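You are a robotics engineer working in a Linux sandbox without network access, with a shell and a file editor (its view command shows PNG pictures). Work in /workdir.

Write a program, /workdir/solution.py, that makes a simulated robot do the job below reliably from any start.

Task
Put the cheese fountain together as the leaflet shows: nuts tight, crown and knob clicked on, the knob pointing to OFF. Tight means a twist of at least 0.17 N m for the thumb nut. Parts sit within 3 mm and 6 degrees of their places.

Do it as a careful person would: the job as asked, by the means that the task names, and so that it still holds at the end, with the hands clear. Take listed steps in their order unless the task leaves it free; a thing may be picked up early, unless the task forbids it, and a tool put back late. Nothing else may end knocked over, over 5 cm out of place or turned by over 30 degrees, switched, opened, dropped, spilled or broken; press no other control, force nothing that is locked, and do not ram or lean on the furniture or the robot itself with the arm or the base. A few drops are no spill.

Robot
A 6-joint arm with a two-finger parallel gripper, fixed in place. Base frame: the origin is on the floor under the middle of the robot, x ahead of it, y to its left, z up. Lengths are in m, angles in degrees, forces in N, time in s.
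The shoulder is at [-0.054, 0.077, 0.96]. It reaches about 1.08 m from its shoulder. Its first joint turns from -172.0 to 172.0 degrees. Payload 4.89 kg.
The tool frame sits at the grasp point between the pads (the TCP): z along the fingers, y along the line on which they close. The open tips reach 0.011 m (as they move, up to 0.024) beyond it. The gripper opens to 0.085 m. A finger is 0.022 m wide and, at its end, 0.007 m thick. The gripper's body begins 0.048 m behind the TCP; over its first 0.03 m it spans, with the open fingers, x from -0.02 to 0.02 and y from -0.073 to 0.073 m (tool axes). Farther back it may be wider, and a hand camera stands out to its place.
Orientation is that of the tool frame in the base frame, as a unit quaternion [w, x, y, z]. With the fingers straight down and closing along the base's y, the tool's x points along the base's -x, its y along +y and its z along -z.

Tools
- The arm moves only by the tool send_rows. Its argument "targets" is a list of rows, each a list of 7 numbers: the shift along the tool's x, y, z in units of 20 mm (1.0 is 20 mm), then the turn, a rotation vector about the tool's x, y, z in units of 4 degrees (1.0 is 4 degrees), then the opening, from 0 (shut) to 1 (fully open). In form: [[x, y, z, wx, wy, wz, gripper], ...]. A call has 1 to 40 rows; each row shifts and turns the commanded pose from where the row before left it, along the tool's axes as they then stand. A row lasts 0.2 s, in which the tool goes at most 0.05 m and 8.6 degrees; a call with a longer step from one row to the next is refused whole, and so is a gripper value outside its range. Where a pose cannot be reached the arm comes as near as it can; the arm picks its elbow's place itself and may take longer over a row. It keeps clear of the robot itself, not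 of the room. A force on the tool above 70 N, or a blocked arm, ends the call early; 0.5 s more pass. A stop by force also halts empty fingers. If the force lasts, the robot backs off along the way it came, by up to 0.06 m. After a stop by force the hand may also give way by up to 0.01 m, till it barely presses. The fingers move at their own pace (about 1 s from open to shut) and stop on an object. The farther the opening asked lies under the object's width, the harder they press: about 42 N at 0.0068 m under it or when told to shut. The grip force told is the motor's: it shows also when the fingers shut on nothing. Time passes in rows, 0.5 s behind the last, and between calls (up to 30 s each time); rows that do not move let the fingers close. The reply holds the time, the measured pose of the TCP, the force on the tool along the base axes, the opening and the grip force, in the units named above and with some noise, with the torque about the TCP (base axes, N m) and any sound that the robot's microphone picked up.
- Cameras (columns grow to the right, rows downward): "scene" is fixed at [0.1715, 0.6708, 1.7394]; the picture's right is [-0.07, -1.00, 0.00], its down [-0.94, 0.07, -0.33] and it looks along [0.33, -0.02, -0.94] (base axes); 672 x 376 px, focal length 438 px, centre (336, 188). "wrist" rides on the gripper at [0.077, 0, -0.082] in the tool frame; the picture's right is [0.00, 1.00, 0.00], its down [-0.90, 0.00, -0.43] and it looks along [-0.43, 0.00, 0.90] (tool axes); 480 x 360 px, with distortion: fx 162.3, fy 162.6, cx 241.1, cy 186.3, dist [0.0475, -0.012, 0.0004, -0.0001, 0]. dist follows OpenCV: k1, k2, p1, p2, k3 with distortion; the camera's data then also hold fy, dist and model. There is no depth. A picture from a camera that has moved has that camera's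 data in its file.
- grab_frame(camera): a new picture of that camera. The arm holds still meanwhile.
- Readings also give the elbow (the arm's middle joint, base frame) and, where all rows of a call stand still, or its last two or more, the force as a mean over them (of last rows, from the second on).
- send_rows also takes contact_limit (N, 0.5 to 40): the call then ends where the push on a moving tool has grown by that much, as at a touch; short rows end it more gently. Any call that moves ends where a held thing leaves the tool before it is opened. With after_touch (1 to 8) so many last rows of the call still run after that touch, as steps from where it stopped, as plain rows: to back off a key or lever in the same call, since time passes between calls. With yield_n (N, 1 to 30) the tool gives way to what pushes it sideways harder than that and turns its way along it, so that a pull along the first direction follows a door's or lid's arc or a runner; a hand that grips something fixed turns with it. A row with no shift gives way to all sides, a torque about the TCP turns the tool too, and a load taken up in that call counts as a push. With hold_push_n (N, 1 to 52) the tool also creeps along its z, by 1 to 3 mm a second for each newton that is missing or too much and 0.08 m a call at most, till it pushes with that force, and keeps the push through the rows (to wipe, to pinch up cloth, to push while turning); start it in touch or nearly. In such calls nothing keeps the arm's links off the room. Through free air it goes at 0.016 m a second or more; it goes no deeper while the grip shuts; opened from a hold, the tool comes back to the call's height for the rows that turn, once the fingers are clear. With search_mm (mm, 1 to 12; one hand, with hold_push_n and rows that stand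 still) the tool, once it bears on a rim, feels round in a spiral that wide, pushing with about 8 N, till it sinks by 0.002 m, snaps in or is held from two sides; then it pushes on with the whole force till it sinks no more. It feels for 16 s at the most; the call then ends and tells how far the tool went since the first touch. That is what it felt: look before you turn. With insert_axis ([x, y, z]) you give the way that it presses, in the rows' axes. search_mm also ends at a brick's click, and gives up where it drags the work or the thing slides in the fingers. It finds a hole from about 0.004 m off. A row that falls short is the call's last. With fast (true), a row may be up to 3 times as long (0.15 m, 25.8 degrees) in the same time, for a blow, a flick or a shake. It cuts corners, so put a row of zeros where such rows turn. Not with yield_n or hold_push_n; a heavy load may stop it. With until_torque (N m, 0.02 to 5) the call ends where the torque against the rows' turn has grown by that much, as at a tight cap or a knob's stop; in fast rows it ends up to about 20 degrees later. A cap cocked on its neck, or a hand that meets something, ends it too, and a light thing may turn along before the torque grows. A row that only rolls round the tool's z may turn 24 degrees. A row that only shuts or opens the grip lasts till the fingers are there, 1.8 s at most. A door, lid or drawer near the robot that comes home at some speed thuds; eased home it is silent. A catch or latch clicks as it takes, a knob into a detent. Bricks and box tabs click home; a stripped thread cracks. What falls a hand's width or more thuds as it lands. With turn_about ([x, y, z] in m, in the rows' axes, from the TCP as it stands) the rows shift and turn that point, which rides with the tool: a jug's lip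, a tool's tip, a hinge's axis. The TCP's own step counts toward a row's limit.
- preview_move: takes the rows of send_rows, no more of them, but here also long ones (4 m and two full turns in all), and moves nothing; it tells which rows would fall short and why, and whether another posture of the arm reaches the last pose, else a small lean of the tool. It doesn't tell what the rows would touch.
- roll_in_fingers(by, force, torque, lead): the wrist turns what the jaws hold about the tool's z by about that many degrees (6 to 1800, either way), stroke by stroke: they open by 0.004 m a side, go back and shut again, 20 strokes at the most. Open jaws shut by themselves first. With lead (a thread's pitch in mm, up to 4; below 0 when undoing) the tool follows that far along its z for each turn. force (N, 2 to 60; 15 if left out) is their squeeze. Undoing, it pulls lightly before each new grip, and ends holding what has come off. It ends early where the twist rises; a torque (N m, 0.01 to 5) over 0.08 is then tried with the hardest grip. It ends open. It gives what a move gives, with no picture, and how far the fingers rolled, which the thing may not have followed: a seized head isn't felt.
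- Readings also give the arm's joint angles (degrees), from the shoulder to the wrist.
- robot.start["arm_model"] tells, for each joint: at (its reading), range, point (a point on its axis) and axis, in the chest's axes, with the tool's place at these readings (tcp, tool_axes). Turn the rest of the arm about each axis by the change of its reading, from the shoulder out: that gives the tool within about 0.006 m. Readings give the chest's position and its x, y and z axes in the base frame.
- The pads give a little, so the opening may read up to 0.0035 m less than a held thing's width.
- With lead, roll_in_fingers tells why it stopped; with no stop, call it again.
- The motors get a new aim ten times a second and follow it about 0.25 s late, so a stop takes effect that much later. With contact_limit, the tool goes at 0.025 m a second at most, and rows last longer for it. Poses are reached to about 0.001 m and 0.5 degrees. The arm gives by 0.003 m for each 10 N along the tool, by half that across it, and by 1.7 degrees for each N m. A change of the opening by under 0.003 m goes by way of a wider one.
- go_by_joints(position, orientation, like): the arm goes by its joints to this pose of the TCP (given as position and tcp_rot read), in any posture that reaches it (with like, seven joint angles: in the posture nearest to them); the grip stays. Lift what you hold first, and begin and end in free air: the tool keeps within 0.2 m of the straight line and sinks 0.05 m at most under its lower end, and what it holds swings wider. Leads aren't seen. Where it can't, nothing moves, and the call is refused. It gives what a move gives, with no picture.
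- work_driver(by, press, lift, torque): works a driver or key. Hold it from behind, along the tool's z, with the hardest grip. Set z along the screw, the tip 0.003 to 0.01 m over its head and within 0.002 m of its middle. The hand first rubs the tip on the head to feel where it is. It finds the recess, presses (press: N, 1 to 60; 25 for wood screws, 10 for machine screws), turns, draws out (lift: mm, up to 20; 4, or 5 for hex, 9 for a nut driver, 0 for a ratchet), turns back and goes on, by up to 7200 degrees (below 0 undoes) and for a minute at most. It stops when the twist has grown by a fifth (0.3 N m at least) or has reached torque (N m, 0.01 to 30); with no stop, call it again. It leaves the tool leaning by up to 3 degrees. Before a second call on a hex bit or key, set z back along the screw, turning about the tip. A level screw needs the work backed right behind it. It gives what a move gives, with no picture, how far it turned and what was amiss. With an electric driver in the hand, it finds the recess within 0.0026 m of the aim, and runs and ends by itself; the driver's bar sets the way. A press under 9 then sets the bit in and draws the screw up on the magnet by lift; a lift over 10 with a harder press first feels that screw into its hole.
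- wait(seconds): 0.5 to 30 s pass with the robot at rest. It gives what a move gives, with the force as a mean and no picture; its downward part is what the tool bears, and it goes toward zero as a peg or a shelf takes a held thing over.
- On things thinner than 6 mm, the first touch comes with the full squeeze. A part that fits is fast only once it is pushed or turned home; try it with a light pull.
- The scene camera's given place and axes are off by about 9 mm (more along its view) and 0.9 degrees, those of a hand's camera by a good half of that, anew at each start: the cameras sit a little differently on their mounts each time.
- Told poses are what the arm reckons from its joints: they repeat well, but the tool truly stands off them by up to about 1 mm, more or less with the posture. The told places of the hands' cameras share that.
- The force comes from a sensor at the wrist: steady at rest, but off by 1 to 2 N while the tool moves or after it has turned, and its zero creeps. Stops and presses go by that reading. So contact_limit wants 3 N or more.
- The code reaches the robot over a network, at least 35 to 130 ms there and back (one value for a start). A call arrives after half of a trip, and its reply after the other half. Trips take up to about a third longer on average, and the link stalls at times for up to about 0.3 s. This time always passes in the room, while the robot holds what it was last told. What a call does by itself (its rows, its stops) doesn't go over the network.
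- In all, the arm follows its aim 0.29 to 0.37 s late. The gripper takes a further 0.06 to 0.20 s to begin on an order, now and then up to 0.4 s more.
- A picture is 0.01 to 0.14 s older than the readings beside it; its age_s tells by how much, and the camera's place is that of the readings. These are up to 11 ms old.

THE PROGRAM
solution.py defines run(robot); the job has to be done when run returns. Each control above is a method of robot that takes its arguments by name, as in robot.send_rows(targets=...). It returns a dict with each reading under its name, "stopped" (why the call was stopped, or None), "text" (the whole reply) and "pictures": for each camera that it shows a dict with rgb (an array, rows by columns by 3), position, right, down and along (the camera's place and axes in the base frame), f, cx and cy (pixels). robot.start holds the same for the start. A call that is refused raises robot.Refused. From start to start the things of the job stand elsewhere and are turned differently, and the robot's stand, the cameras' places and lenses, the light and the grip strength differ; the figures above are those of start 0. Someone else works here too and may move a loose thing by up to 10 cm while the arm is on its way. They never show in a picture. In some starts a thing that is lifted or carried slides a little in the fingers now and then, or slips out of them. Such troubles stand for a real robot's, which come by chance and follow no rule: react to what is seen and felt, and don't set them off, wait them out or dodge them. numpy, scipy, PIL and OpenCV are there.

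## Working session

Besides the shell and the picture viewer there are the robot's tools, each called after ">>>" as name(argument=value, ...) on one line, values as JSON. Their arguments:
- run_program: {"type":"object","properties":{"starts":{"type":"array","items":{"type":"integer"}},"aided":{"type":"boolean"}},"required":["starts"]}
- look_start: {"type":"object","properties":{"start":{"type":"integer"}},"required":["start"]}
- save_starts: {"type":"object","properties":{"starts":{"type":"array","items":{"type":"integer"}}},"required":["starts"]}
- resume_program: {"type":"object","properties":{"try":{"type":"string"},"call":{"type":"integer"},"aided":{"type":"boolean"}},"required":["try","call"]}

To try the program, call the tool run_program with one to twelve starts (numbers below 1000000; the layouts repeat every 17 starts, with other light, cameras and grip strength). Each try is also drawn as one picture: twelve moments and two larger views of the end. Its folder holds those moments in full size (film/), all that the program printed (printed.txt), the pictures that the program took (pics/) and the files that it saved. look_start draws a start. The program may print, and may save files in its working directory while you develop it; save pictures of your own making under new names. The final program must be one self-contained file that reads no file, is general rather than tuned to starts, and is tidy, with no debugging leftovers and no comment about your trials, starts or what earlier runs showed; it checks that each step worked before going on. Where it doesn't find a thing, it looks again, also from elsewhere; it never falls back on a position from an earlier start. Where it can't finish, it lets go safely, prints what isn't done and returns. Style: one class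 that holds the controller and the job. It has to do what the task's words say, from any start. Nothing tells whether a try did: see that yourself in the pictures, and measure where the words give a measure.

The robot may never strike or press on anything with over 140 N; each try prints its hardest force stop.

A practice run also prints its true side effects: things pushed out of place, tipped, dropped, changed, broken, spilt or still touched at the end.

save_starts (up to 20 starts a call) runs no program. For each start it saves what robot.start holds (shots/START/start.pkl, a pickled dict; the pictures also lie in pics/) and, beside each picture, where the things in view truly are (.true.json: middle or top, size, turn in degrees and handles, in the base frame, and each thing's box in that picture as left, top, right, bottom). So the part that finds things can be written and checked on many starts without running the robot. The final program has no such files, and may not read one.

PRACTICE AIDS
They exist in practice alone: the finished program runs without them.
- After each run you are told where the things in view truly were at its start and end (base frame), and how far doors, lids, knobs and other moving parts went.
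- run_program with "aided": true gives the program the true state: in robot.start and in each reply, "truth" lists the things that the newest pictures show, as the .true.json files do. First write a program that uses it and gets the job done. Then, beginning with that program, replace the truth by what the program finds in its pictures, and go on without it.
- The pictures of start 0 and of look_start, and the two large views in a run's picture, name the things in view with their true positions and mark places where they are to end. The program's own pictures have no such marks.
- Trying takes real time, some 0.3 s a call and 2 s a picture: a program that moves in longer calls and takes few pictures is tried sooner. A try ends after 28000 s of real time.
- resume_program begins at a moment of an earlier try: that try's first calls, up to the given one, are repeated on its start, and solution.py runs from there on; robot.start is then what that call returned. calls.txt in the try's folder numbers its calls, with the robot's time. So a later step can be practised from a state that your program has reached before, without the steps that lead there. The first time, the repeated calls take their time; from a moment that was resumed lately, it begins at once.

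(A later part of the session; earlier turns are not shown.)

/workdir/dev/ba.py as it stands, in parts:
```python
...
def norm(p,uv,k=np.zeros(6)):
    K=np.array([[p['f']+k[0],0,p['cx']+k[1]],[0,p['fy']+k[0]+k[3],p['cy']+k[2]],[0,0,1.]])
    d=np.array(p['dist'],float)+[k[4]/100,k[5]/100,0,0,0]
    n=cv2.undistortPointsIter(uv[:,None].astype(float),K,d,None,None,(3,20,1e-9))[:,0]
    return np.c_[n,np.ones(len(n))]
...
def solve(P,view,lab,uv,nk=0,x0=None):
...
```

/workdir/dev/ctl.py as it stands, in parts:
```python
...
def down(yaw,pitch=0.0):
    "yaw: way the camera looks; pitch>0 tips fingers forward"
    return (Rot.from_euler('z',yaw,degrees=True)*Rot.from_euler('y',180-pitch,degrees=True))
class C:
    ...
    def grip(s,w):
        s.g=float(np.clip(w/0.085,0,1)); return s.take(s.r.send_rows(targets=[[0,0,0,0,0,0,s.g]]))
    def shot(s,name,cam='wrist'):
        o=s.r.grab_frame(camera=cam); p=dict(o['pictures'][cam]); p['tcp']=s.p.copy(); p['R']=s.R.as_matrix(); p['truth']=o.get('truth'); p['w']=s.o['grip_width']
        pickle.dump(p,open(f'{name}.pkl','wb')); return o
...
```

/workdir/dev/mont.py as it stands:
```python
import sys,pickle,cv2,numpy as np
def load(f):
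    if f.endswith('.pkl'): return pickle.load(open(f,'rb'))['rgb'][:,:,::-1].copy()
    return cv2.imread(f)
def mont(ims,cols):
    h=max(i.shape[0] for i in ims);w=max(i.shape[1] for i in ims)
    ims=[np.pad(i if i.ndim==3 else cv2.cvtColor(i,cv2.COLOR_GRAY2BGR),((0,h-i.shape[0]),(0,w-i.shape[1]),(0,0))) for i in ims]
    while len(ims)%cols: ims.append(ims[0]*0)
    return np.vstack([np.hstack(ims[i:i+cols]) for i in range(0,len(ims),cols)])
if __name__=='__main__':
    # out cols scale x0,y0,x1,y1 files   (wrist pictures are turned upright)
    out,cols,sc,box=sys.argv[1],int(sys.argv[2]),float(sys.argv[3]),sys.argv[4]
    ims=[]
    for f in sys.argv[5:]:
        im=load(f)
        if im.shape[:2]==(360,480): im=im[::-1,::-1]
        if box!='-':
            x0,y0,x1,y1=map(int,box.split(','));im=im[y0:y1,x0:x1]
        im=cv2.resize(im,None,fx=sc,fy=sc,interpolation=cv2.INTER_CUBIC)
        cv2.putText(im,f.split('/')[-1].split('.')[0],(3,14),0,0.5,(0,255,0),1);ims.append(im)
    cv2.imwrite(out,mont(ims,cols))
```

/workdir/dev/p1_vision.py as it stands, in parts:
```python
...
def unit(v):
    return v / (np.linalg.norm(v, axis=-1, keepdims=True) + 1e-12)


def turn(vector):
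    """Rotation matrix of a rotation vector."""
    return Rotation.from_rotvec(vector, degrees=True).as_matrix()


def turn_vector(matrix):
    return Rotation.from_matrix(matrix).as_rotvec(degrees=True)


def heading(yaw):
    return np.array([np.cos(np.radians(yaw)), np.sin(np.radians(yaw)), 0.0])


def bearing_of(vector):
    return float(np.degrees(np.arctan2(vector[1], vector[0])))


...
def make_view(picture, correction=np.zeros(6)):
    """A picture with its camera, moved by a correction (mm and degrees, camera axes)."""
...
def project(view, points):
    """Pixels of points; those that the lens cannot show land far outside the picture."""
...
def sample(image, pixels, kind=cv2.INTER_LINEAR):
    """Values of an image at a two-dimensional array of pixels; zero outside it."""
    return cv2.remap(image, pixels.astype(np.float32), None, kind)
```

View /workdir/v/a.png

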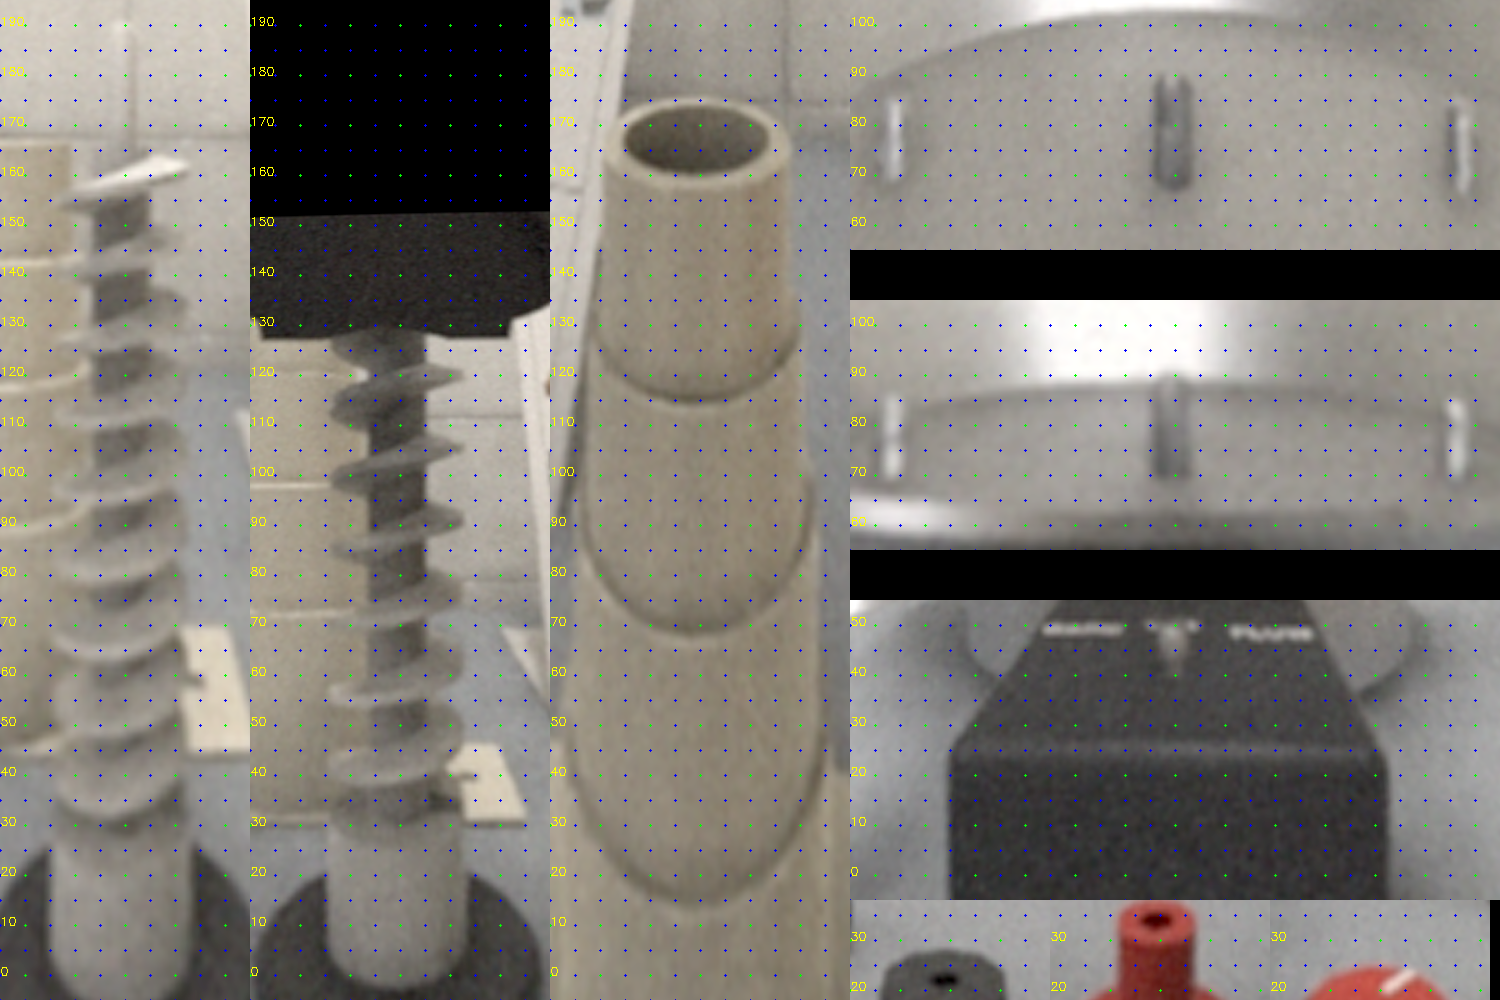

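```bash
cd /workdir/dev; cat > p2_edges.py <<'EOF'


# ---------------------------------------------------------------- shapes and their edges

def lathe(profile, rings=(), sides=(), at=(0, 0)):
    """A turned body: (radius, height) corners in mm, and the corners and walls that show as edges."""
    return SimpleNamespace(profile=np.array(profile, float) * MM, rings=rings, sides=sides,
                           at=np.array([*at, 0], float) * MM)


def shape(*lathes, lines=()):
    """Turned bodies and straight edges (chains of corners in mm), with the foot's middle as origin."""
    lines = [np.array(pair, float) * MM for chain in lines for pair in zip(chain, chain[1:])]
    return SimpleNamespace(lathes=lathes, lines=lines)


def pose(place, axes=np.eye(3)):
    return SimpleNamespace(place=np.array(place, float), axes=axes)


def hidden(form, points, eye):
    """Which points the shape's turned bodies hide from the eye (all in the shape's axes)."""
    sight = eye - points
    rise = np.where(np.abs(sight[:, 2]) < 1e-6, 1e-6, sight[:, 2])
    length = np.linalg.norm(sight, axis=1)
    result = np.zeros(len(points), bool)
    for body in form.lathes:
        for (r0, z0), (r1, z1) in zip(body.profile, body.profile[1:]):
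            t0, dt = (z0 - points[:, 2]) / rise, (z1 - z0) / rise
            start = (points - body.at + sight * t0[:, None])[:, :2]
            run = sight[:, :2] * dt[:, None]
            a = (run * run).sum(1) - (r1 - r0) ** 2 + 1e-18
            b = (start * run).sum(1) - r0 * (r1 - r0)
            square = b * b - a * ((start * start).sum(1) - r0 ** 2)
            for sign in (-1, 1):
                s = (-b + sign * np.sqrt(np.abs(square))) / a
                t = t0 + s * dt
                result |= (square > 0) & (s >= 0) & (s <= 1) & (t * length > MM) & (t < 1)
    return result


def outline(form, eye, step):
    """Points and tangents of the edges that the eye sees (all in the shape's axes)."""
    points, tangents, lines = [np.zeros((0, 3))], [np.zeros((0, 3))], list(form.lines)
    for body in form.lathes:
        for radius, height in body.profile[list(body.rings)]:
            angle = np.linspace(0, 2 * np.pi, max(8, int(2 * np.pi * radius / step)), endpoint=False)
            spoke = np.c_[np.cos(angle), np.sin(angle), 0 * angle]
            points.append(body.at + radius * spoke + height * UP)
            tangents.append(np.cross(UP, spoke))
        toward = eye - body.at
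        for wall in body.sides:
            (r0, z0), (r1, z1) = body.profile[wall:wall + 2]
            cosine = (r0 + (r1 - r0) / (z1 - z0) * (toward[2] - z0)) / np.hypot(*toward[:2])
            for sign in (-1, 1) if abs(cosine) < 1 else ():
                spoke = heading(bearing_of(toward) + sign * np.degrees(np.arccos(cosine)))
                lines.append([body.at + r0 * spoke + z0 * UP, body.at + r1 * spoke + z1 * UP])
    for start, end in lines:
        count = max(1, round(np.linalg.norm(np.cross(end - start, unit(eye - (start + end) / 2))) / step))
        points.append(start + (np.arange(count)[:, None] + 0.5) / count * (end - start))
        tangents.append(np.tile(unit(end - start), (count, 1)))
    points, tangents = np.vstack(points), np.vstack(tangents)
    seen = ~hidden(form, points, eye)
    return points[seen], tangents[seen]


def edges_in_view(form, at, view, others=(), spacing=2.5):
    """Visible edge points of a placed shape, with their pixels and directions in the picture."""
    eye = (view.place - at.place) @ at.axes
    middle = np.mean([b.at + UP * z for b in form.lathes for z in b.profile[[*b.rings, *b.sides], 1]]
                     + [line.mean(0) for line in form.lines], axis=0)
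    points, tangents = outline(form, eye, spacing * np.linalg.norm(eye - middle) / view.focal[0])
    points, tangents = at.place + points @ at.axes.T, tangents @ at.axes.T
    pixels = project(view, points)
    along = unit(project(view, points + 1e-4 * tangents) - pixels)
    keep = np.all((pixels > 4) & (pixels < np.array(view.rgb.shape[1::-1]) - 5), axis=1)
    if keep.any():
        keep &= sample(view.clear, pixels[None])[0] > 0.9
    for other, where in others:
        keep &= ~hidden(other, (points - where.place) @ where.axes, (view.place - where.place) @ where.axes)
    return points[keep], pixels[keep], along[keep]


def grain_map(view, blur):
    """For each pixel, the doubled angle of its edge as a vector as long as the edge is distinct."""
    cache = view.__dict__.setdefault("grain", {})
    if blur not in cache:
        tone = cv2.GaussianBlur(view.tone, (0, 0), 0.6)
        gx, gy = cv2.Scharr(tone, -1, 1, 0) / 32, cv2.Scharr(tone, -1, 0, 1) / 32
        power = (gx * gx + gy * gy).mean(2)
        grain = np.dstack([(gy * gy - gx * gx).mean(2), -2 * (gx * gy).mean(2)])
        grain /= (power + 0.3 * cv2.GaussianBlur(power, (0, 0), 1.5) + 0.018 ** 2)[..., None]
        cache[blur] = cv2.GaussianBlur(grain, (0, 0), blur)
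    return cache[blur]


def agreement(view, pixels, along, blur):
    """How well the picture's edges at these pixels run in the given directions, from -1 to 1."""
    grain = sample(grain_map(view, blur), pixels)
    x, y = along[..., 0], along[..., 1]
    return grain[..., 0] * (x * x - y * y) + grain[..., 1] * 2 * x * y


def match(form, at, views, others=()):
    """Mean agreement of a placed shape with the pictures."""
    total, count = 0.0, 0
    for view in views:
        _, pixels, along = edges_in_view(form, at, view, others)
        if len(pixels):
            total += agreement(view, pixels[None], along[None], 0.5).sum()
            count += len(pixels)
    return total / (count + 8)


def edge_profiles(view, pixels, along, offsets):
    """Strength of edges met on short lines across the expected ones."""
    across = along[:, ::-1] * [1, -1]
    line = pixels[:, None] + across[:, None] * offsets[:, None]
    tone = sum(sample(view.tone, line + k * along[:, None], cv2.INTER_CUBIC) for k in (-1.2, 0, 1.2)) / 3
    slope = gaussian_filter1d(tone, 1.2, axis=1, order=1, mode="nearest") / (offsets[1] - offsets[0])
    power = (slope * slope).mean(2)
    inside = sample(view.clear, line) > 0.99
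    return power * inside / (gaussian_filter1d(power, 8, axis=1) + 0.012 ** 2), across


def fit(form, at, views, slack, others=(), widths=(2.0, 1.4, 1.0, 0.7, 0.7)):
    """Draws a shape onto the edges near it, in ever narrower bands (pixels).

    slack tells how far it may plausibly shift (mm) and turn along the base axes; the turn is
    about the shape's origin. The result carries its match as score.
    """
    first, at = at, pose(at.place, at.axes)
    stiffness = 1 / np.maximum(np.array(slack, float), 1e-3) ** 2
    offsets = np.arange(-6, 6.01, 0.25)
    for width in widths:
        strengths, levers = [], []
        for view in views:
            points, pixels, along = edges_in_view(form, at, view, others)
            if len(points) < 4:
                continue
            strength, across = edge_profiles(view, pixels, along, offsets)
            moves = [axis * MM for axis in np.eye(3)]
            moves += [np.cross(np.radians(axis), points - at.place) for axis in np.eye(3)]
            levers.append(np.stack([((project(view, points + 0.1 * move) - pixels) * across).sum(1) * 10
                                    for move in moves], 1))
            strengths.append(strength)
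        if not levers:
            break
        strength, lever = np.vstack(strengths), np.vstack(levers)
        drift = np.r_[(at.place - first.place) / MM, turn_vector(at.axes @ first.axes.T)]
        change = np.zeros(6)
        for _ in range(15):
            pull = strength * np.exp(-0.5 * ((offsets - (lever @ change)[:, None]) / width) ** 2)
            mass = pull.sum(1) + 1e-9
            weighted = lever.T * mass / (mass + 8 * width)
            change = np.linalg.solve(weighted @ lever + np.diag(stiffness),
                                     weighted @ (pull @ offsets / mass) - stiffness * drift)
        at = pose(at.place + change[:3] * MM, turn(change[3:]) @ at.axes)
    at.score = match(form, at, views, others)
    return at


def sweep(form, at, views, shifts, blur, others=()):
    """Match of a shape at each of many small shifts from a pose."""
    total, count = np.zeros(len(shifts)), np.full(len(shifts), 8.0)
    for view in views:
        eye = (view.place - at.place) @ at.axes
        points, tangents = outline(form, eye, 3 * np.linalg.norm(eye) / view.focal[0])
        points, tangents = at.place + points @ at.axes.T, tangents @ at.axes.T
        for other, where in others:
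            keep = ~hidden(other, (points - where.place) @ where.axes, (view.place - where.place) @ where.axes)
            points, tangents = points[keep], tangents[keep]
        if len(points) < 4:
            continue
        skip = 1 + len(points) // 110
        points, tangents = points[::skip], tangents[::skip]
        along = unit(project(view, points + 1e-4 * tangents) - project(view, points))
        pixels = project(view, points + shifts[:, None])
        clear = sample(view.clear, pixels)
        total += (agreement(view, pixels, along, blur) * clear).sum(1)
        count += 0.85 * clear.sum(1) + 0.15 * len(points)
    return total / count


def grid(half, step):
    line = np.arange(-round(half / step), round(half / step) + 1) * step
    return np.array([(x, y, 0.0) for x in line for y in line])


def search(form, at, views, radius, count=6, others=()):
    """The best places for a shape on its level within a radius, each fitted, best first."""
    tile = grid(0.03, 0.003)
    places, scores = [], []
    for middle in grid(radius, 0.063):
        if np.linalg.norm(middle) < radius + 0.03:
            places.append(at.place + middle + tile)
            scores.append(sweep(form, pose(at.place + middle, at.axes), views, tile, 1.2, others))
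    places, scores, found = np.vstack(places), np.hstack(scores), []
    for _ in range(count):
        best = places[scores.argmax()]
        scores[np.linalg.norm(places - best, axis=1) < 0.008] = -1
        found.append(fit(form, pose(best, at.axes), views, (5, 5, 0, 0, 0, 0), others, (2.0, 1.2, 0.8)))
    return sorted(found, key=lambda one: -one.score)
EOF
cat > lib.py <<'EOF'
import glob,os,pickle,sys,time,json
_d=os.path.dirname(os.path.abspath(__file__))
for _f in sorted(glob.glob(_d+'/p[0-9]_*.py')): exec(compile(open(_f).read(),_f,'exec'))
from mont import mont
np.set_printoptions(precision=2,suppress=True,linewidth=200)
COR=np.array([-4.95,2.05,-3.5,-0.03,0.30,-0.60])
def V(n):
    p=pickle.load(open(f'{_d}/../runs/003_start0/{n}.pkl','rb'));v=make_view(p,COR); v.name=n
    m=np.max([pickle.load(open(f'{_d}/../runs/003_start0/{k}.pkl','rb'))['rgb'].mean(2) for k in('auger4','auger5','bowl1','auger1','small0','knob0')],0)
    v.clear=cv2.erode((m>85).astype(np.uint8)|(np.arange(360)<205)[:,None],np.ones((7,7))).astype(np.float32); return v
def draw(v,items,size=300,others=(),pad=8):
    px=np.vstack([edges_in_view(f,a,v,others)[1] for f,a in items])
    if not len(px): return np.zeros((size,size,3),np.uint8)
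    c=(px.max(0)+px.min(0))/2; h=(px.max(0)-px.min(0)).max()/2+pad; s=size/2/h
    if v.rgb.shape[0]==360: s=-s
    A=np.array([[s,0,size/2-s*c[0]],[0,s,size/2-s*c[1]]])
    im=cv2.warpAffine((255*(v.rgb[:,:,::-1]/255)**0.7).astype(np.uint8),A,(size,size),flags=cv2.INTER_CUBIC)
    for q in px@A[:,:2].T+A[:,2]: cv2.circle(im,tuple(int(x*16) for x in q),12,(0,255,0),-1,cv2.LINE_AA,4)
    cv2.putText(im,getattr(v,'name',''),(2,12),0,0.4,(0,255,255),1)
    return im
def fitshape(make,x0,at,views,slack,sd=2.0,its=6):
    "fit shape parameters together with the pose"
    x=np.array(x0,float); offsets=np.arange(-6,6.01,0.25); n=len(x)
    from scipy.spatial import cKDTree
    at=fit(make(x),at,views,slack)
    for width in [1.5,1.0]+[0.7]*its:
        S,L=[],[]
        for v in views:
            pts,px,al=edges_in_view(make(x),at,v)
            if len(pts)<4: continue
            s,ac=edge_profiles(v,px,al,offsets); cols=[]
            for i in range(n):
                xx=x.copy();xx[i]+=0.2
                _,p2,a2=edges_in_view(make(xx),at,v,spacing=0.2); d,j=cKDTree(np.c_[p2,a2*5]).query(np.c_[px,al*5])
                cols.append(np.where(d<1,((p2[j]-px)*ac).sum(1)/0.2,0))
            for m in [a*MM for a in np.eye(3)]+[np.cross(np.radians(a),pts-at.place) for a in np.eye(3)]:
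                cols.append(((project(v,pts+0.1*m)-px)*ac).sum(1)*10)
            S.append(s);L.append(np.stack(cols,1))
        S=np.vstack(S);L=np.vstack(L);ch=np.zeros(n+6);st=np.r_[np.full(n,1/sd**2),1/np.maximum(slack,1e-3)**2]
        for _ in range(15):
            pull=S*np.exp(-0.5*((offsets-(L@ch)[:,None])/width)**2);m=pull.sum(1)+1e-9;W=L.T*m/(m+8*width)
            ch=np.linalg.solve(W@L+np.diag(st),W@(pull@offsets/m)-st*np.r_[x-x0,np.zeros(6)])
        x+=ch[:n];at=pose(at.place+ch[n:n+3]*MM,turn(ch[n+3:])@at.axes)
    at.score=match(make(x),at,views)
    return x,at
EOF
cat > m2.py <<'EOF'
from lib import *
ims=[]
def go(name,make,x0,xy,names,yaw=0,slack=(3,3,0,0,0,0),show=3):
    vs=[V(n) for n in names]
    x,at=fitshape(make,x0,pose([*xy,0.74],turn([0,0,yaw])),vs,slack)
    print(name,x,at.place*1000,turn_vector(at.axes),round(at.score,2))
    ims.extend(draw(v,[(make(x),at)],280) for v in vs[:show])
tier=lambda x:shape(lathe([(x[0],x[1]),(x[5],x[6]),(x[2],x[7]),(x[2],x[3]),(x[4],x[3]),(x[4],x[8])],(0,2,3,4,5),(0,1,2)))
go('small',tier,[42,0,23.5,30,19.5,35,10,19,18],(.279,.708),['small0','small2','panel3','small1','cal4','cal7','cal5'])
go('large',tier,[68,0,27.5,37,23.5,50,15,26,25],(.387,.940),['large1','large2','small4','cal4','cal5','panel1'])
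go('med',tier,[54,0,25.5,33,21.5,42,12,22,21],(.265,.866),['small2','cal4','cal7','cal5','small1','cal0','cal6'])
go('crown',lambda x:shape(lathe([(x[0],0),(x[0],x[1]),(x[2],x[3]),(x[4],x[3]),(x[5],x[6]),(x[7],x[6]),(x[7],x[6]-2)],(0,2,3,4,5),(0,1))),[22.5,12,28.5,26,26,20,13,15],(.583,.628),['crown0','crown2','nut3','crown1','bear3','panel1','panel0','cal9'])
go('nut',lambda x:shape(lathe([(x[0],0),(x[0],x[1]),(x[2],x[1]),(x[2],x[3]),(x[4],x[3]),(x[4],0)],(0,2,3,4),(0,2))),[8,8,12.2,22,3],(.494,.497),['nut2','nut4','nut0','nut1','knob1'],show=2)
go('knob',lambda x:shape(lathe([(x[0],0),(x[1],x[2]),(x[3],x[4]),(0,x[4])],(0,1,2),(0,))),[14.5,16,16,14,18],(.383,.575),['knob2','knob4','knob0','knob1','panel3','panel4'],show=2)
go('bear',lambda x:shape(lathe([(x[0],0),(x[0],x[1]),(x[2],x[1]),(x[2],x[3]),(x[4],x[3]),(x[4],x[5]),(x[6],x[5]),(x[6],0)],(0,2,3,5,6),(0,2,4))),[13,8,17,11,7.5,34,3.3],(.584,.477),['bear2','bear4','bear0','bear1','nut1','nut2'],show=2)
go('tower',lambda x:shape(lathe([(x[0],x[11]),(x[0],x[1]),(x[2],x[1]),(x[2],x[3]),(x[4],x[3]),(x[4],x[5]),(x[6],x[5]),(x[6],x[7]),(x[8],x[7]),(x[8],0)],(0,1,3,5,7,8),(0,2,4,6)),
   *[lathe([(x[12],0),(x[12],x[11])],(1,),(),(s*x[13],0)) for s in(-1,1)],lines=[[(a*x[9],b*x[10],x[11]) for a,b in[(1,1),(1,-1),(-1,-1),(-1,1),(1,1)]]]),
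   [25,58,23,96,21,130,19,168,15,70,27,3,3.5,56.5],(.698,.658),['tower0','tower2','auger1','auger0','auger2','auger3','auger4','crown0','crown1','crown2','bowl5','panel1','panel2','cal3'],-42,(3,3,0,0,0,3))
b=np.array([0.465,0.741])+0.0245*.707
go('bowl',lambda x:shape(lathe([(0,x[1]),(x[0],x[1]),(x[2],x[3]),(x[4],x[5])],(1,2),(2,))),[80,70,108,98,83,66],b,['bowl5','panel0','cal0','cal1','cal2','cal3','cal4','cal5','cal6','bowl0','bowl1','bowl3','bowl4','panel1','panel2'],45)
go('pins',lambda x:shape(lathe([(x[0],x[1]),(x[0],x[2]),(0,x[2])],(0,1),(0,)),*[lathe([(x[3],x[1]),(x[3],x[4]),(0,x[4])],(0,1),(0,),(0,s*x[5])) for s in(-1,1)]),[4,70,89,3,85,56.5],b,['bowl0','bowl1','bowl3','bowl4','bowl5','panel0','cal8'],45,(3,3,0,0,0,3),2)
go('panel',lambda x:shape(lathe([(x[0],x[1]),(x[0],x[2]),(0,x[2])],(1,),(0,)),lines=[[(30,x[3],x[1]),(-x[4],x[3],x[1])],[(30,-x[3],x[1]),(-x[4],-x[3],x[1])],[(-x[4],x[3],x[1]),(-x[4],x[3],0),(-x[4],-x[3],0),(-x[4],-x[3],x[1])]]),[3,36,48,30,26],b-0.132*.707,['panel0','panel2','panel3','panel4','cal0'],45,(3,3,0,0,0,3),4)
cv2.imwrite('../v/a.png',mont(ims,6))
EOF
time python3 m2.py
```

```text
small [42.04 -0.47 22.59 29.98 18.55 35.57 10.31 18.49 15.07] [278.24 707.66 740.  ] [-0.  0. -0.] 0.61
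large [67.55  0.44 27.45 37.38 23.29 51.71 16.7  25.8  22.57] [385.37 938.95 740.  ] [-0. -0. -0.] 0.54
med [53.61 -0.18 24.49 33.45 22.26 42.75 13.41 21.43 17.3 ] [263.44 866.26 740.  ] [-0. -0. -0.] 0.53
crown [22.18 11.99 25.56 26.98 25.9  19.32 13.41 14.06] [581.73 627.39 740.  ] [ 0. -0.  0.] 0.47
nut [ 6.82  8.34 12.38 22.19  2.93] [492.79 497.38 740.  ] [0. 0. 0.] 0.6
knob [14.28 14.66 16.77 14.56 17.  ] [381.91 575.3  740.  ] [ 0. -0.  0.] 0.66
bear [11.99  8.67 17.57 11.36  7.77 34.23  3.28] [582.91 476.58 740.  ] [ 0. -0.  0.] 0.62
tower [ 25.42  63.69  23.05 101.29  20.42 134.98  18.47 168.22  14.02  70.07  27.06   3.37   3.54  56.04] [696.38 657.51 740.  ] [ -0.     0.   -41.99] 0.43
bowl [ 86.25  70.77 108.32  98.57  81.88  66.79] [481.53 758.14 740.  ] [-0.  0. 45.] 0.55
pins [ 3.95 70.46 89.14  2.86 85.43 56.21] [481.17 757.99 740.  ] [ 0.    0.   44.94] 0.34
panel [ 2.48 34.27 48.85 28.5  25.  ] [388.07 664.78 740.  ] [ 0.   -0.   45.07] 0.13
real	0m31.909s
user	0m32.600s
sys	0m0.287s
```

View /workdir/v/a.png

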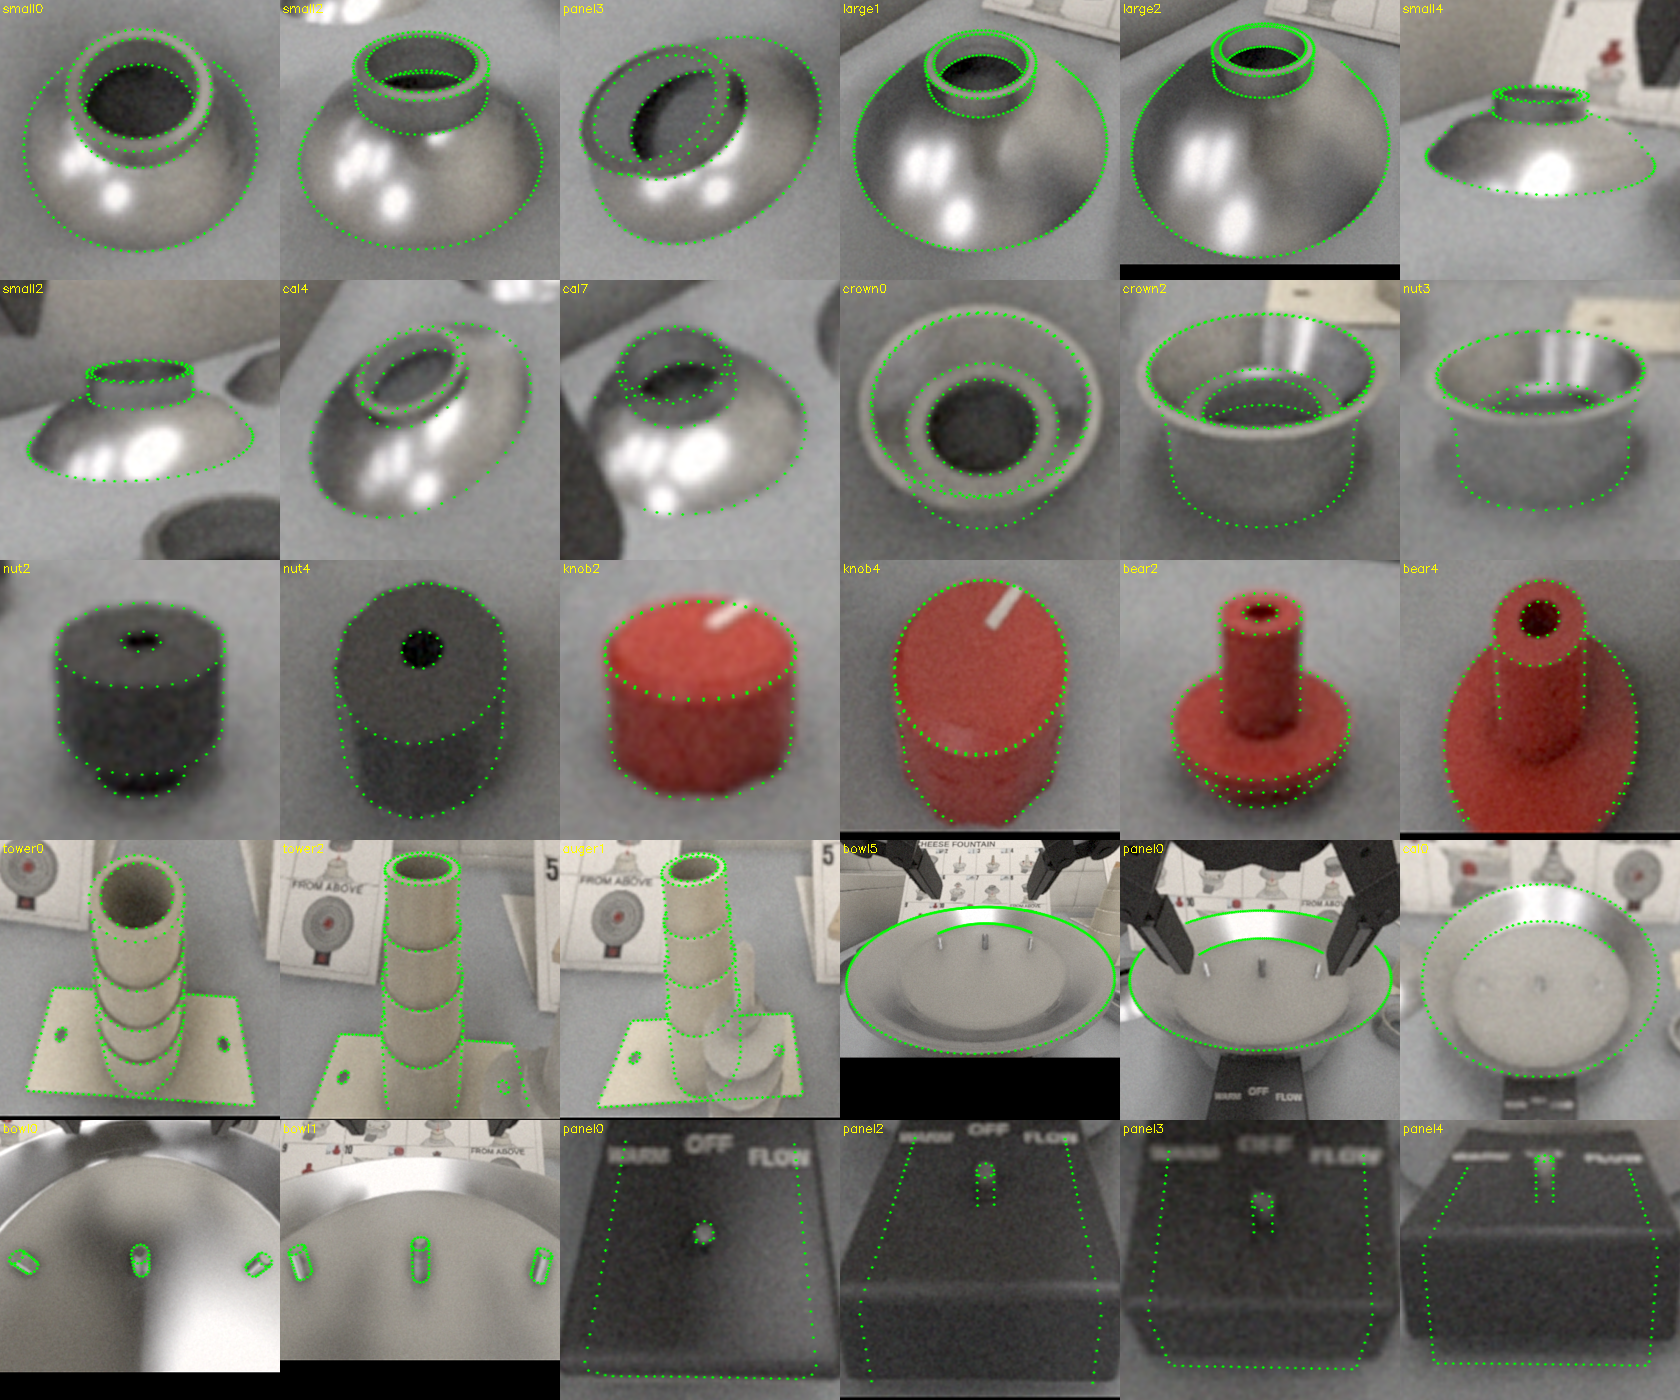

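```bash
cd /workdir/dev; cat > e3.py <<'EOF'
def run(robot):
    c=C(robot); s=robot.start['pictures']['scene']
    z=-s['right']; mid=s['position']+0.45*s['along']
    c.go([0.3,0.62,1.15],down(70,20))
    for i,x in enumerate([s['along'],s['down']]):
        R=Rot.from_matrix(np.array([x,np.cross(z,x),z]).T)
        c.go(mid+0.08*z,R)
        for w in (0.085,0.055,0.03,0.0):
            o=c.grip(w); print(w,o['grip_width'],o['grasp_force'],o['t']); c.shot(f'g{i}_{int(w*1000)}','scene')
            if i==0: c.shot(f'w{int(w*1000)}')
    for i in range(4): print(robot.wait(seconds=0.5)['text'].split('\n')[3:6])
    for i in range(4): print(robot.send_rows(targets=[[0]*7]*3)['text'].split('\n')[:6])
EOF
cd ..; cat dev/ctl.py dev/e3.py > solution.py
```

```text
(no output)
```

>>> run_program(starts=[0], aided=true)

```text
start 0: the program ran to its end; ended at 30 s after 31 calls; force stops 0; side effects: none; picture: runs/004_start0/film.png
truly, at the start (base frame, m): fountain base middle [0.465, 0.741, 0.789], turned -45.0 degrees; auger middle [0.667, 0.576, 0.839], turned -48.0 degrees; fountain tower middle [0.698, 0.658, 0.824], turned -42.0 degrees; large fountain tier middle [0.387, 0.94, 0.758], turned -45.0 degrees; medium fountain tier middle [0.265, 0.866, 0.756], turned -44.0 degrees; small fountain tier middle [0.279, 0.708, 0.755], turned -46.0 degrees; auger bearing middle [0.584, 0.477, 0.757], turned 8.0 degrees; thumb nut middle [0.494, 0.497, 0.751], turned 20.0 degrees; thumb nut middle [0.494, 0.563, 0.751], turned 146.0 degrees; fountain crown middle [0.583, 0.628, 0.753], turned -60.0 degrees; heat knob middle [0.383, 0.575, 0.749], turned -103.0 degrees
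truly, at the end (base frame, m): fountain base middle [0.465, 0.741, 0.789], turned -45.0 degrees; auger middle [0.667, 0.576, 0.839], turned -48.0 degrees; fountain tower middle [0.698, 0.658, 0.824], turned -42.0 degrees; large fountain tier middle [0.387, 0.94, 0.758], turned -45.0 degrees; medium fountain tier middle [0.265, 0.866, 0.756], turned -44.0 degrees; small fountain tier middle [0.279, 0.708, 0.755], turned -46.0 degrees; fountain crown middle [0.583, 0.628, 0.753], turned -60.0 degrees
0.085 0.0851 0.0 6.2
0.055 0.0551 0.1 7.9
0.03 0.0303 0.2 9.2
0.0 0.0 31.1 10.8
0.085 0.0847 0.0 16.1
0.055 0.0548 0.0 17.6
0.03 0.03 0.1 19.3
0.0 0.0 33.5 20.8
['force: [-3.4, 3.3, -0.5]', 'mean force: [-3.16, 3.25, 0.01]', 'wrist_torque: [0.09, -0.06, -0.51]']
['force: [-3.1, 3.2, -0.4]', 'mean force: [-3.13, 3.32, -0.06]', 'wrist_torque: [0.09, -0.05, -0.47]']
['force: [-3.1, 3.0, 0.2]', 'mean force: [-3.1, 3.21, 0.06]', 'wrist_torque: [-0.01, -0.05, -0.47]']
['force: [-3.4, 3.3, -0.3]', 'mean force: [-3.0, 3.22, -0.15]', 'wrist_torque: [0.06, -0.05, -0.53]']
['t: 26.3', 'position: [0.3248, 0.7398, 1.3149]', 'tcp_rot: [0.142, -0.093, 0.702, 0.691]', 'force: [-3.5, 3.3, -0.2]', 'mean force: [-3.1, 3.16, -0.32]', 'wrist_torque: [0.04, -0.05, -0.52]']
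['t: 27.6', 'position: [0.3248, 0.7398, 1.3149]', 'tcp_rot: [0.142, -0.093, 0.702, 0.691]', 'force: [-3.0, 3.2, 0.0]', 'mean force: [-3.13, 3.13, -0.4]', 'wrist_torque: [0.01, -0.04, -0.45]']
['t: 28.9', 'position: [0.3248, 0.7398, 1.3149]', 'tcp_rot: [0.142, -0.093, 0.702, 0.691]', 'force: [-2.9, 3.3, -0.7]', 'mean force: [-3.08, 3.18, -0.48]', 'wrist_torque: [0.11, -0.05, -0.46]']
['t: 30.1', 'position: [0.3248, 0.7398, 1.3149]', 'tcp_rot: [0.142, -0.093, 0.702, 0.691]', 'force: [-3.1, 3.1, -0.7]', 'mean force: [-2.93, 3.08, -0.41]', 'wrist_torque: [0.1, -0.06, -0.46]']
```

```bash
cd /workdir/dev; cat > m3.py <<'EOF'
from lib import *
ims=[]
for n,ax in (('g0_85',1),('g0_30',1),('g1_30',0)):
    p=pickle.load(open(f'../runs/004_start0/{n}.pkl','rb'));v=make_view(p);s=3.5
    z=np.arange(40,-320,-1/s);lo,hi=(-90,90) if ax else (-60,120);a=np.arange(lo,hi,1/s)
    P=p['tcp']+z[None,:,None]*MM*p['R'][:,2]+a[:,None,None]*MM*p['R'][:,ax]
    im=sample(v.rgb,project(v,P),cv2.INTER_CUBIC)[:,:,::-1]; im=(255*(im/255)**0.6).astype(np.uint8).copy()
    for zz in range(40,-320,-10):
        for aa in range(lo,hi,10):
            q=(int((40-zz)*s),int((aa-lo)*s));cv2.circle(im,q,1+(zz%50==0 and aa%50==0),(0,255,0),-1)
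            if zz==40 and aa%20==0: cv2.putText(im,str(aa),q,0,0.4,(0,255,255),1)
            if aa==lo+10 and zz%20==0: cv2.putText(im,str(zz),q,0,0.4,(0,255,255),1)
    ims.append(im)
cv2.imwrite('../v/a.png',np.vstack([np.hstack([ims[0][:,:630],ims[1][:,:630]]),ims[2][:,:1260]]))
EOF
python3 m3.py
```

```text
(no output)
```

View /workdir/v/a.png

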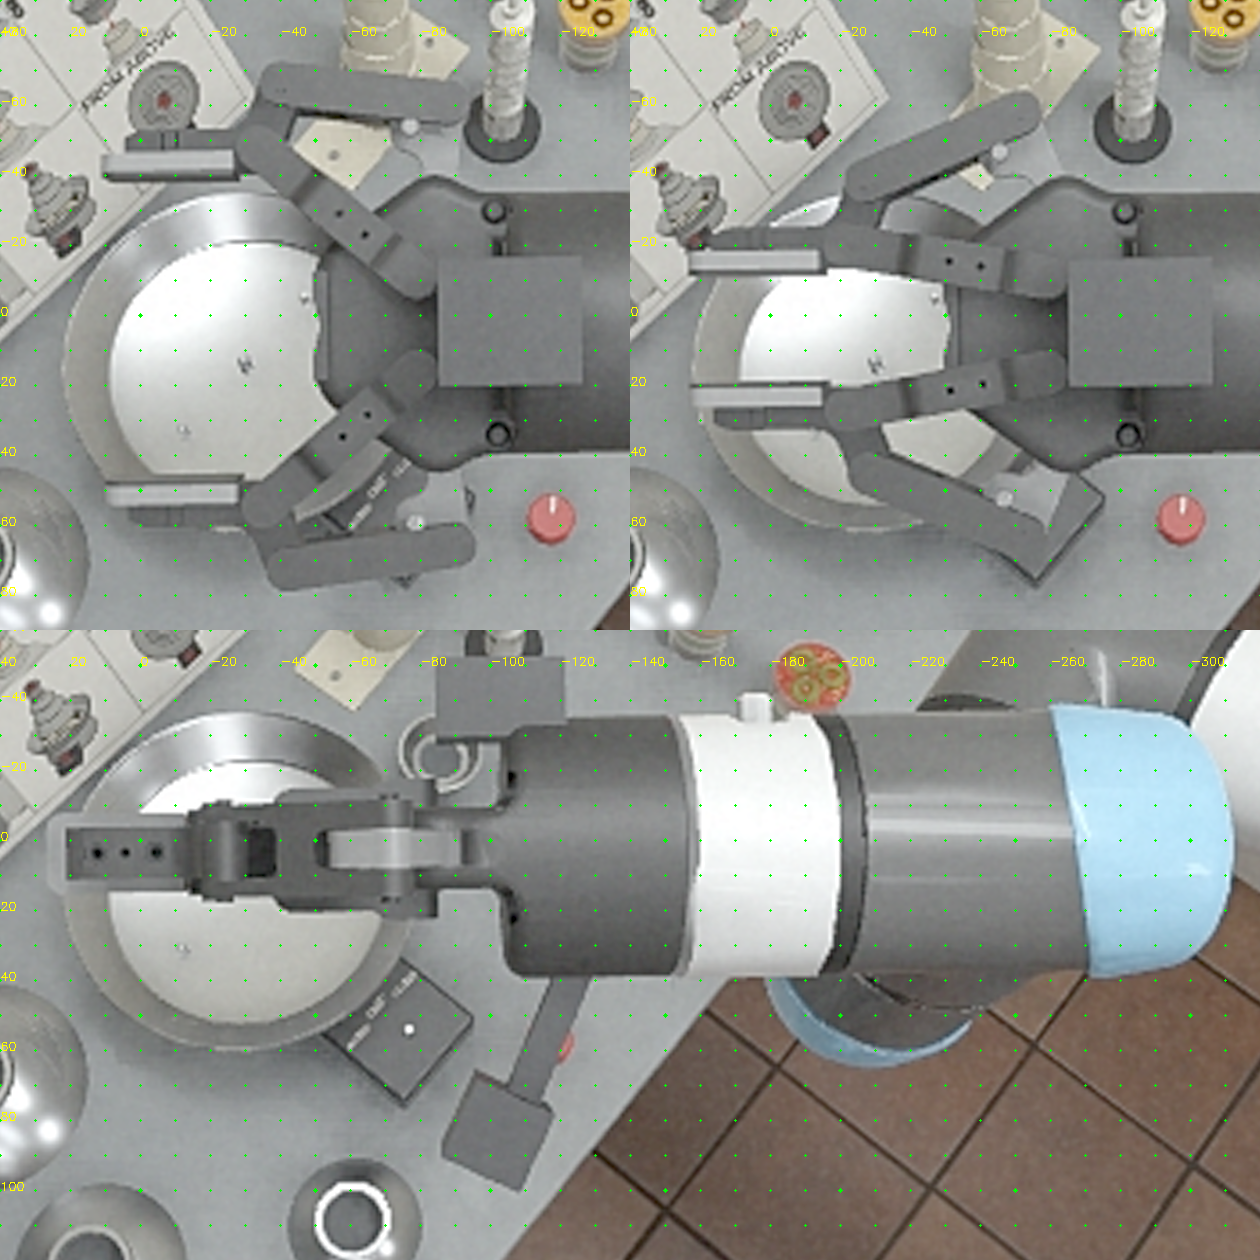

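```bash
cd /workdir/dev; cat > m4.py <<'EOF'
exec(open('m2.py').read().split("tier=lambda")[0])
b=np.array([0.4813,0.7581])
tier=lambda x:shape(lathe([(x[0],x[1]),(x[5],x[6]),(x[2],x[7]),(x[2],x[3]),(x[2]-4.1,x[3]),(x[2]-4.1,x[4])],(0,2,3,4,5),(0,1,2)))
go('med',tier,[54,0,25,33.4,18,42,13,22],(.2645,.866),['small2','cal4','cal7','cal5','small1','cal0','cal6'],show=1)
go('crown',lambda x:shape(lathe([(x[0],0),(x[0],x[1]),(x[2],x[3]),(x[4],x[3]),(x[5],x[6]),(x[7],x[6]),(x[7],x[6]-2)],(0,2,3,4,5),(0,1))),[22.2,12,29,26,25.5,19.3,13.4,14],(.5817,.6274),['crown0','crown2','nut3','crown1','bear3','panel1','panel0','cal9'],slack=(.3,.3,0,0,0,0),show=2)
go('bowl',lambda x:shape(lathe([(0,x[1]),(x[0],x[1]),(x[2],x[3])],(1,2),(1,))),[84,70.5,108,98],b,['bowl5','panel0','cal0','cal1','cal2','cal3','cal4','cal5','cal6','bowl0','bowl1','bowl3','bowl4','panel1','panel2'],45)
go('panel',lambda x:shape(lathe([(x[0],x[1]),(x[0],x[2]),(0,x[2])],(1,),(0,)),lines=[[(30,x[3],x[1]),(-x[4],x[3],x[1])],[(30,-x[3],x[1]),(-x[4],-x[3],x[1])],[(-x[4],x[3],x[1]),(-x[4],x[3],0),(-x[4],-x[3],0),(-x[4],-x[3],x[1])]]),[2.7,36,48.8,31.5,27],b-0.132*.707,['panel0','panel2','panel3','panel4','cal0'],45,(1,1,0,0,0,1),4)
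def aug(x):
    t=np.arange(0,8.01,1/12); 
    return shape(lathe([(x[0],9),(x[0],x[1]),(x[2],x[1]),(x[2],x[3]),(x[4],x[3]),(x[4],188.5),(0,190)],(0,1,5),(0,2,4)),lathe([(x[8],0),(x[8],x[9]),(0,x[9])],(0,1),(0,)),
       lines=[np.c_[x[5]*np.cos(-t*2*np.pi),x[5]*np.sin(-t*2*np.pi),x[6]-t*x[7]]])
x0=[13.5,32,6,166,3,13,163,15,24,8]
names=['auger7','auger1','auger5','auger2','auger6','auger3','auger4','auger0','bear3']
vs=[V(n) for n in names]
sc=[match(aug(x0),pose([.666,.5756,.74],turn([0,0,y])),vs) for y in range(0,360,15)];print(np.array(sc))
go('auger',aug,x0,(.666,.5756),names,15*np.argmax(sc),(3,3,0,1,1,20),4)
p=pickle.load(open(f'../runs/004_start0/g1_30.pkl','rb'));v=make_view(p)
im=v.rgb[:,:,::-1].copy();q=project(v,p['tcp']+np.array([[-53,17,-80],[-53,17,-116],[-29,17,-80]])*MM@p['R'].T)
c=q.mean(0).astype(int);im=cv2.resize(im[c[1]-35:c[1]+35,c[0]-35:c[0]+35],None,fx=4,fy=4)
for a in q: cv2.circle(im,tuple(((a-c+35.5)*4).astype(int)),2,(0,255,0),-1)
ims.append(im)
cv2.imwrite('../v/a.png',mont(ims,5))
EOF
python3 m4.py
```

```text
med [53.63 -0.32 25.22 33.32 17.73 42.44 13.73 21.81] [263.53 866.49 740.  ] [-0. -0. -0.] 0.52
crown [22.19 11.71 25.34 26.9  25.93 19.28 13.45 14.04] [581.74 627.4  740.  ] [ 0. -0.  0.] 0.47
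bowl [ 86.24  70.84 108.28  98.6 ] [481.47 758.11 740.  ] [-0.  0. 45.] 0.54
panel [ 1.62 38.3  50.52 31.32 26.65] [391.95 663.42 740.  ] [ 0.    0.   44.92] 0.31
[0.14 0.14 0.14 0.14 0.14 0.15 0.15 0.15 0.15 0.15 0.16 0.16 0.17 0.17 0.18 0.18 0.18 0.18 0.17 0.17 0.16 0.16 0.15 0.15]
auger [ 13.91  27.83   5.59 166.07   2.86  13.62 162.85  15.02  27.77   6.45] [666.52 576.56 740.  ] [   1.36    0.56 -133.13] 0.29
```

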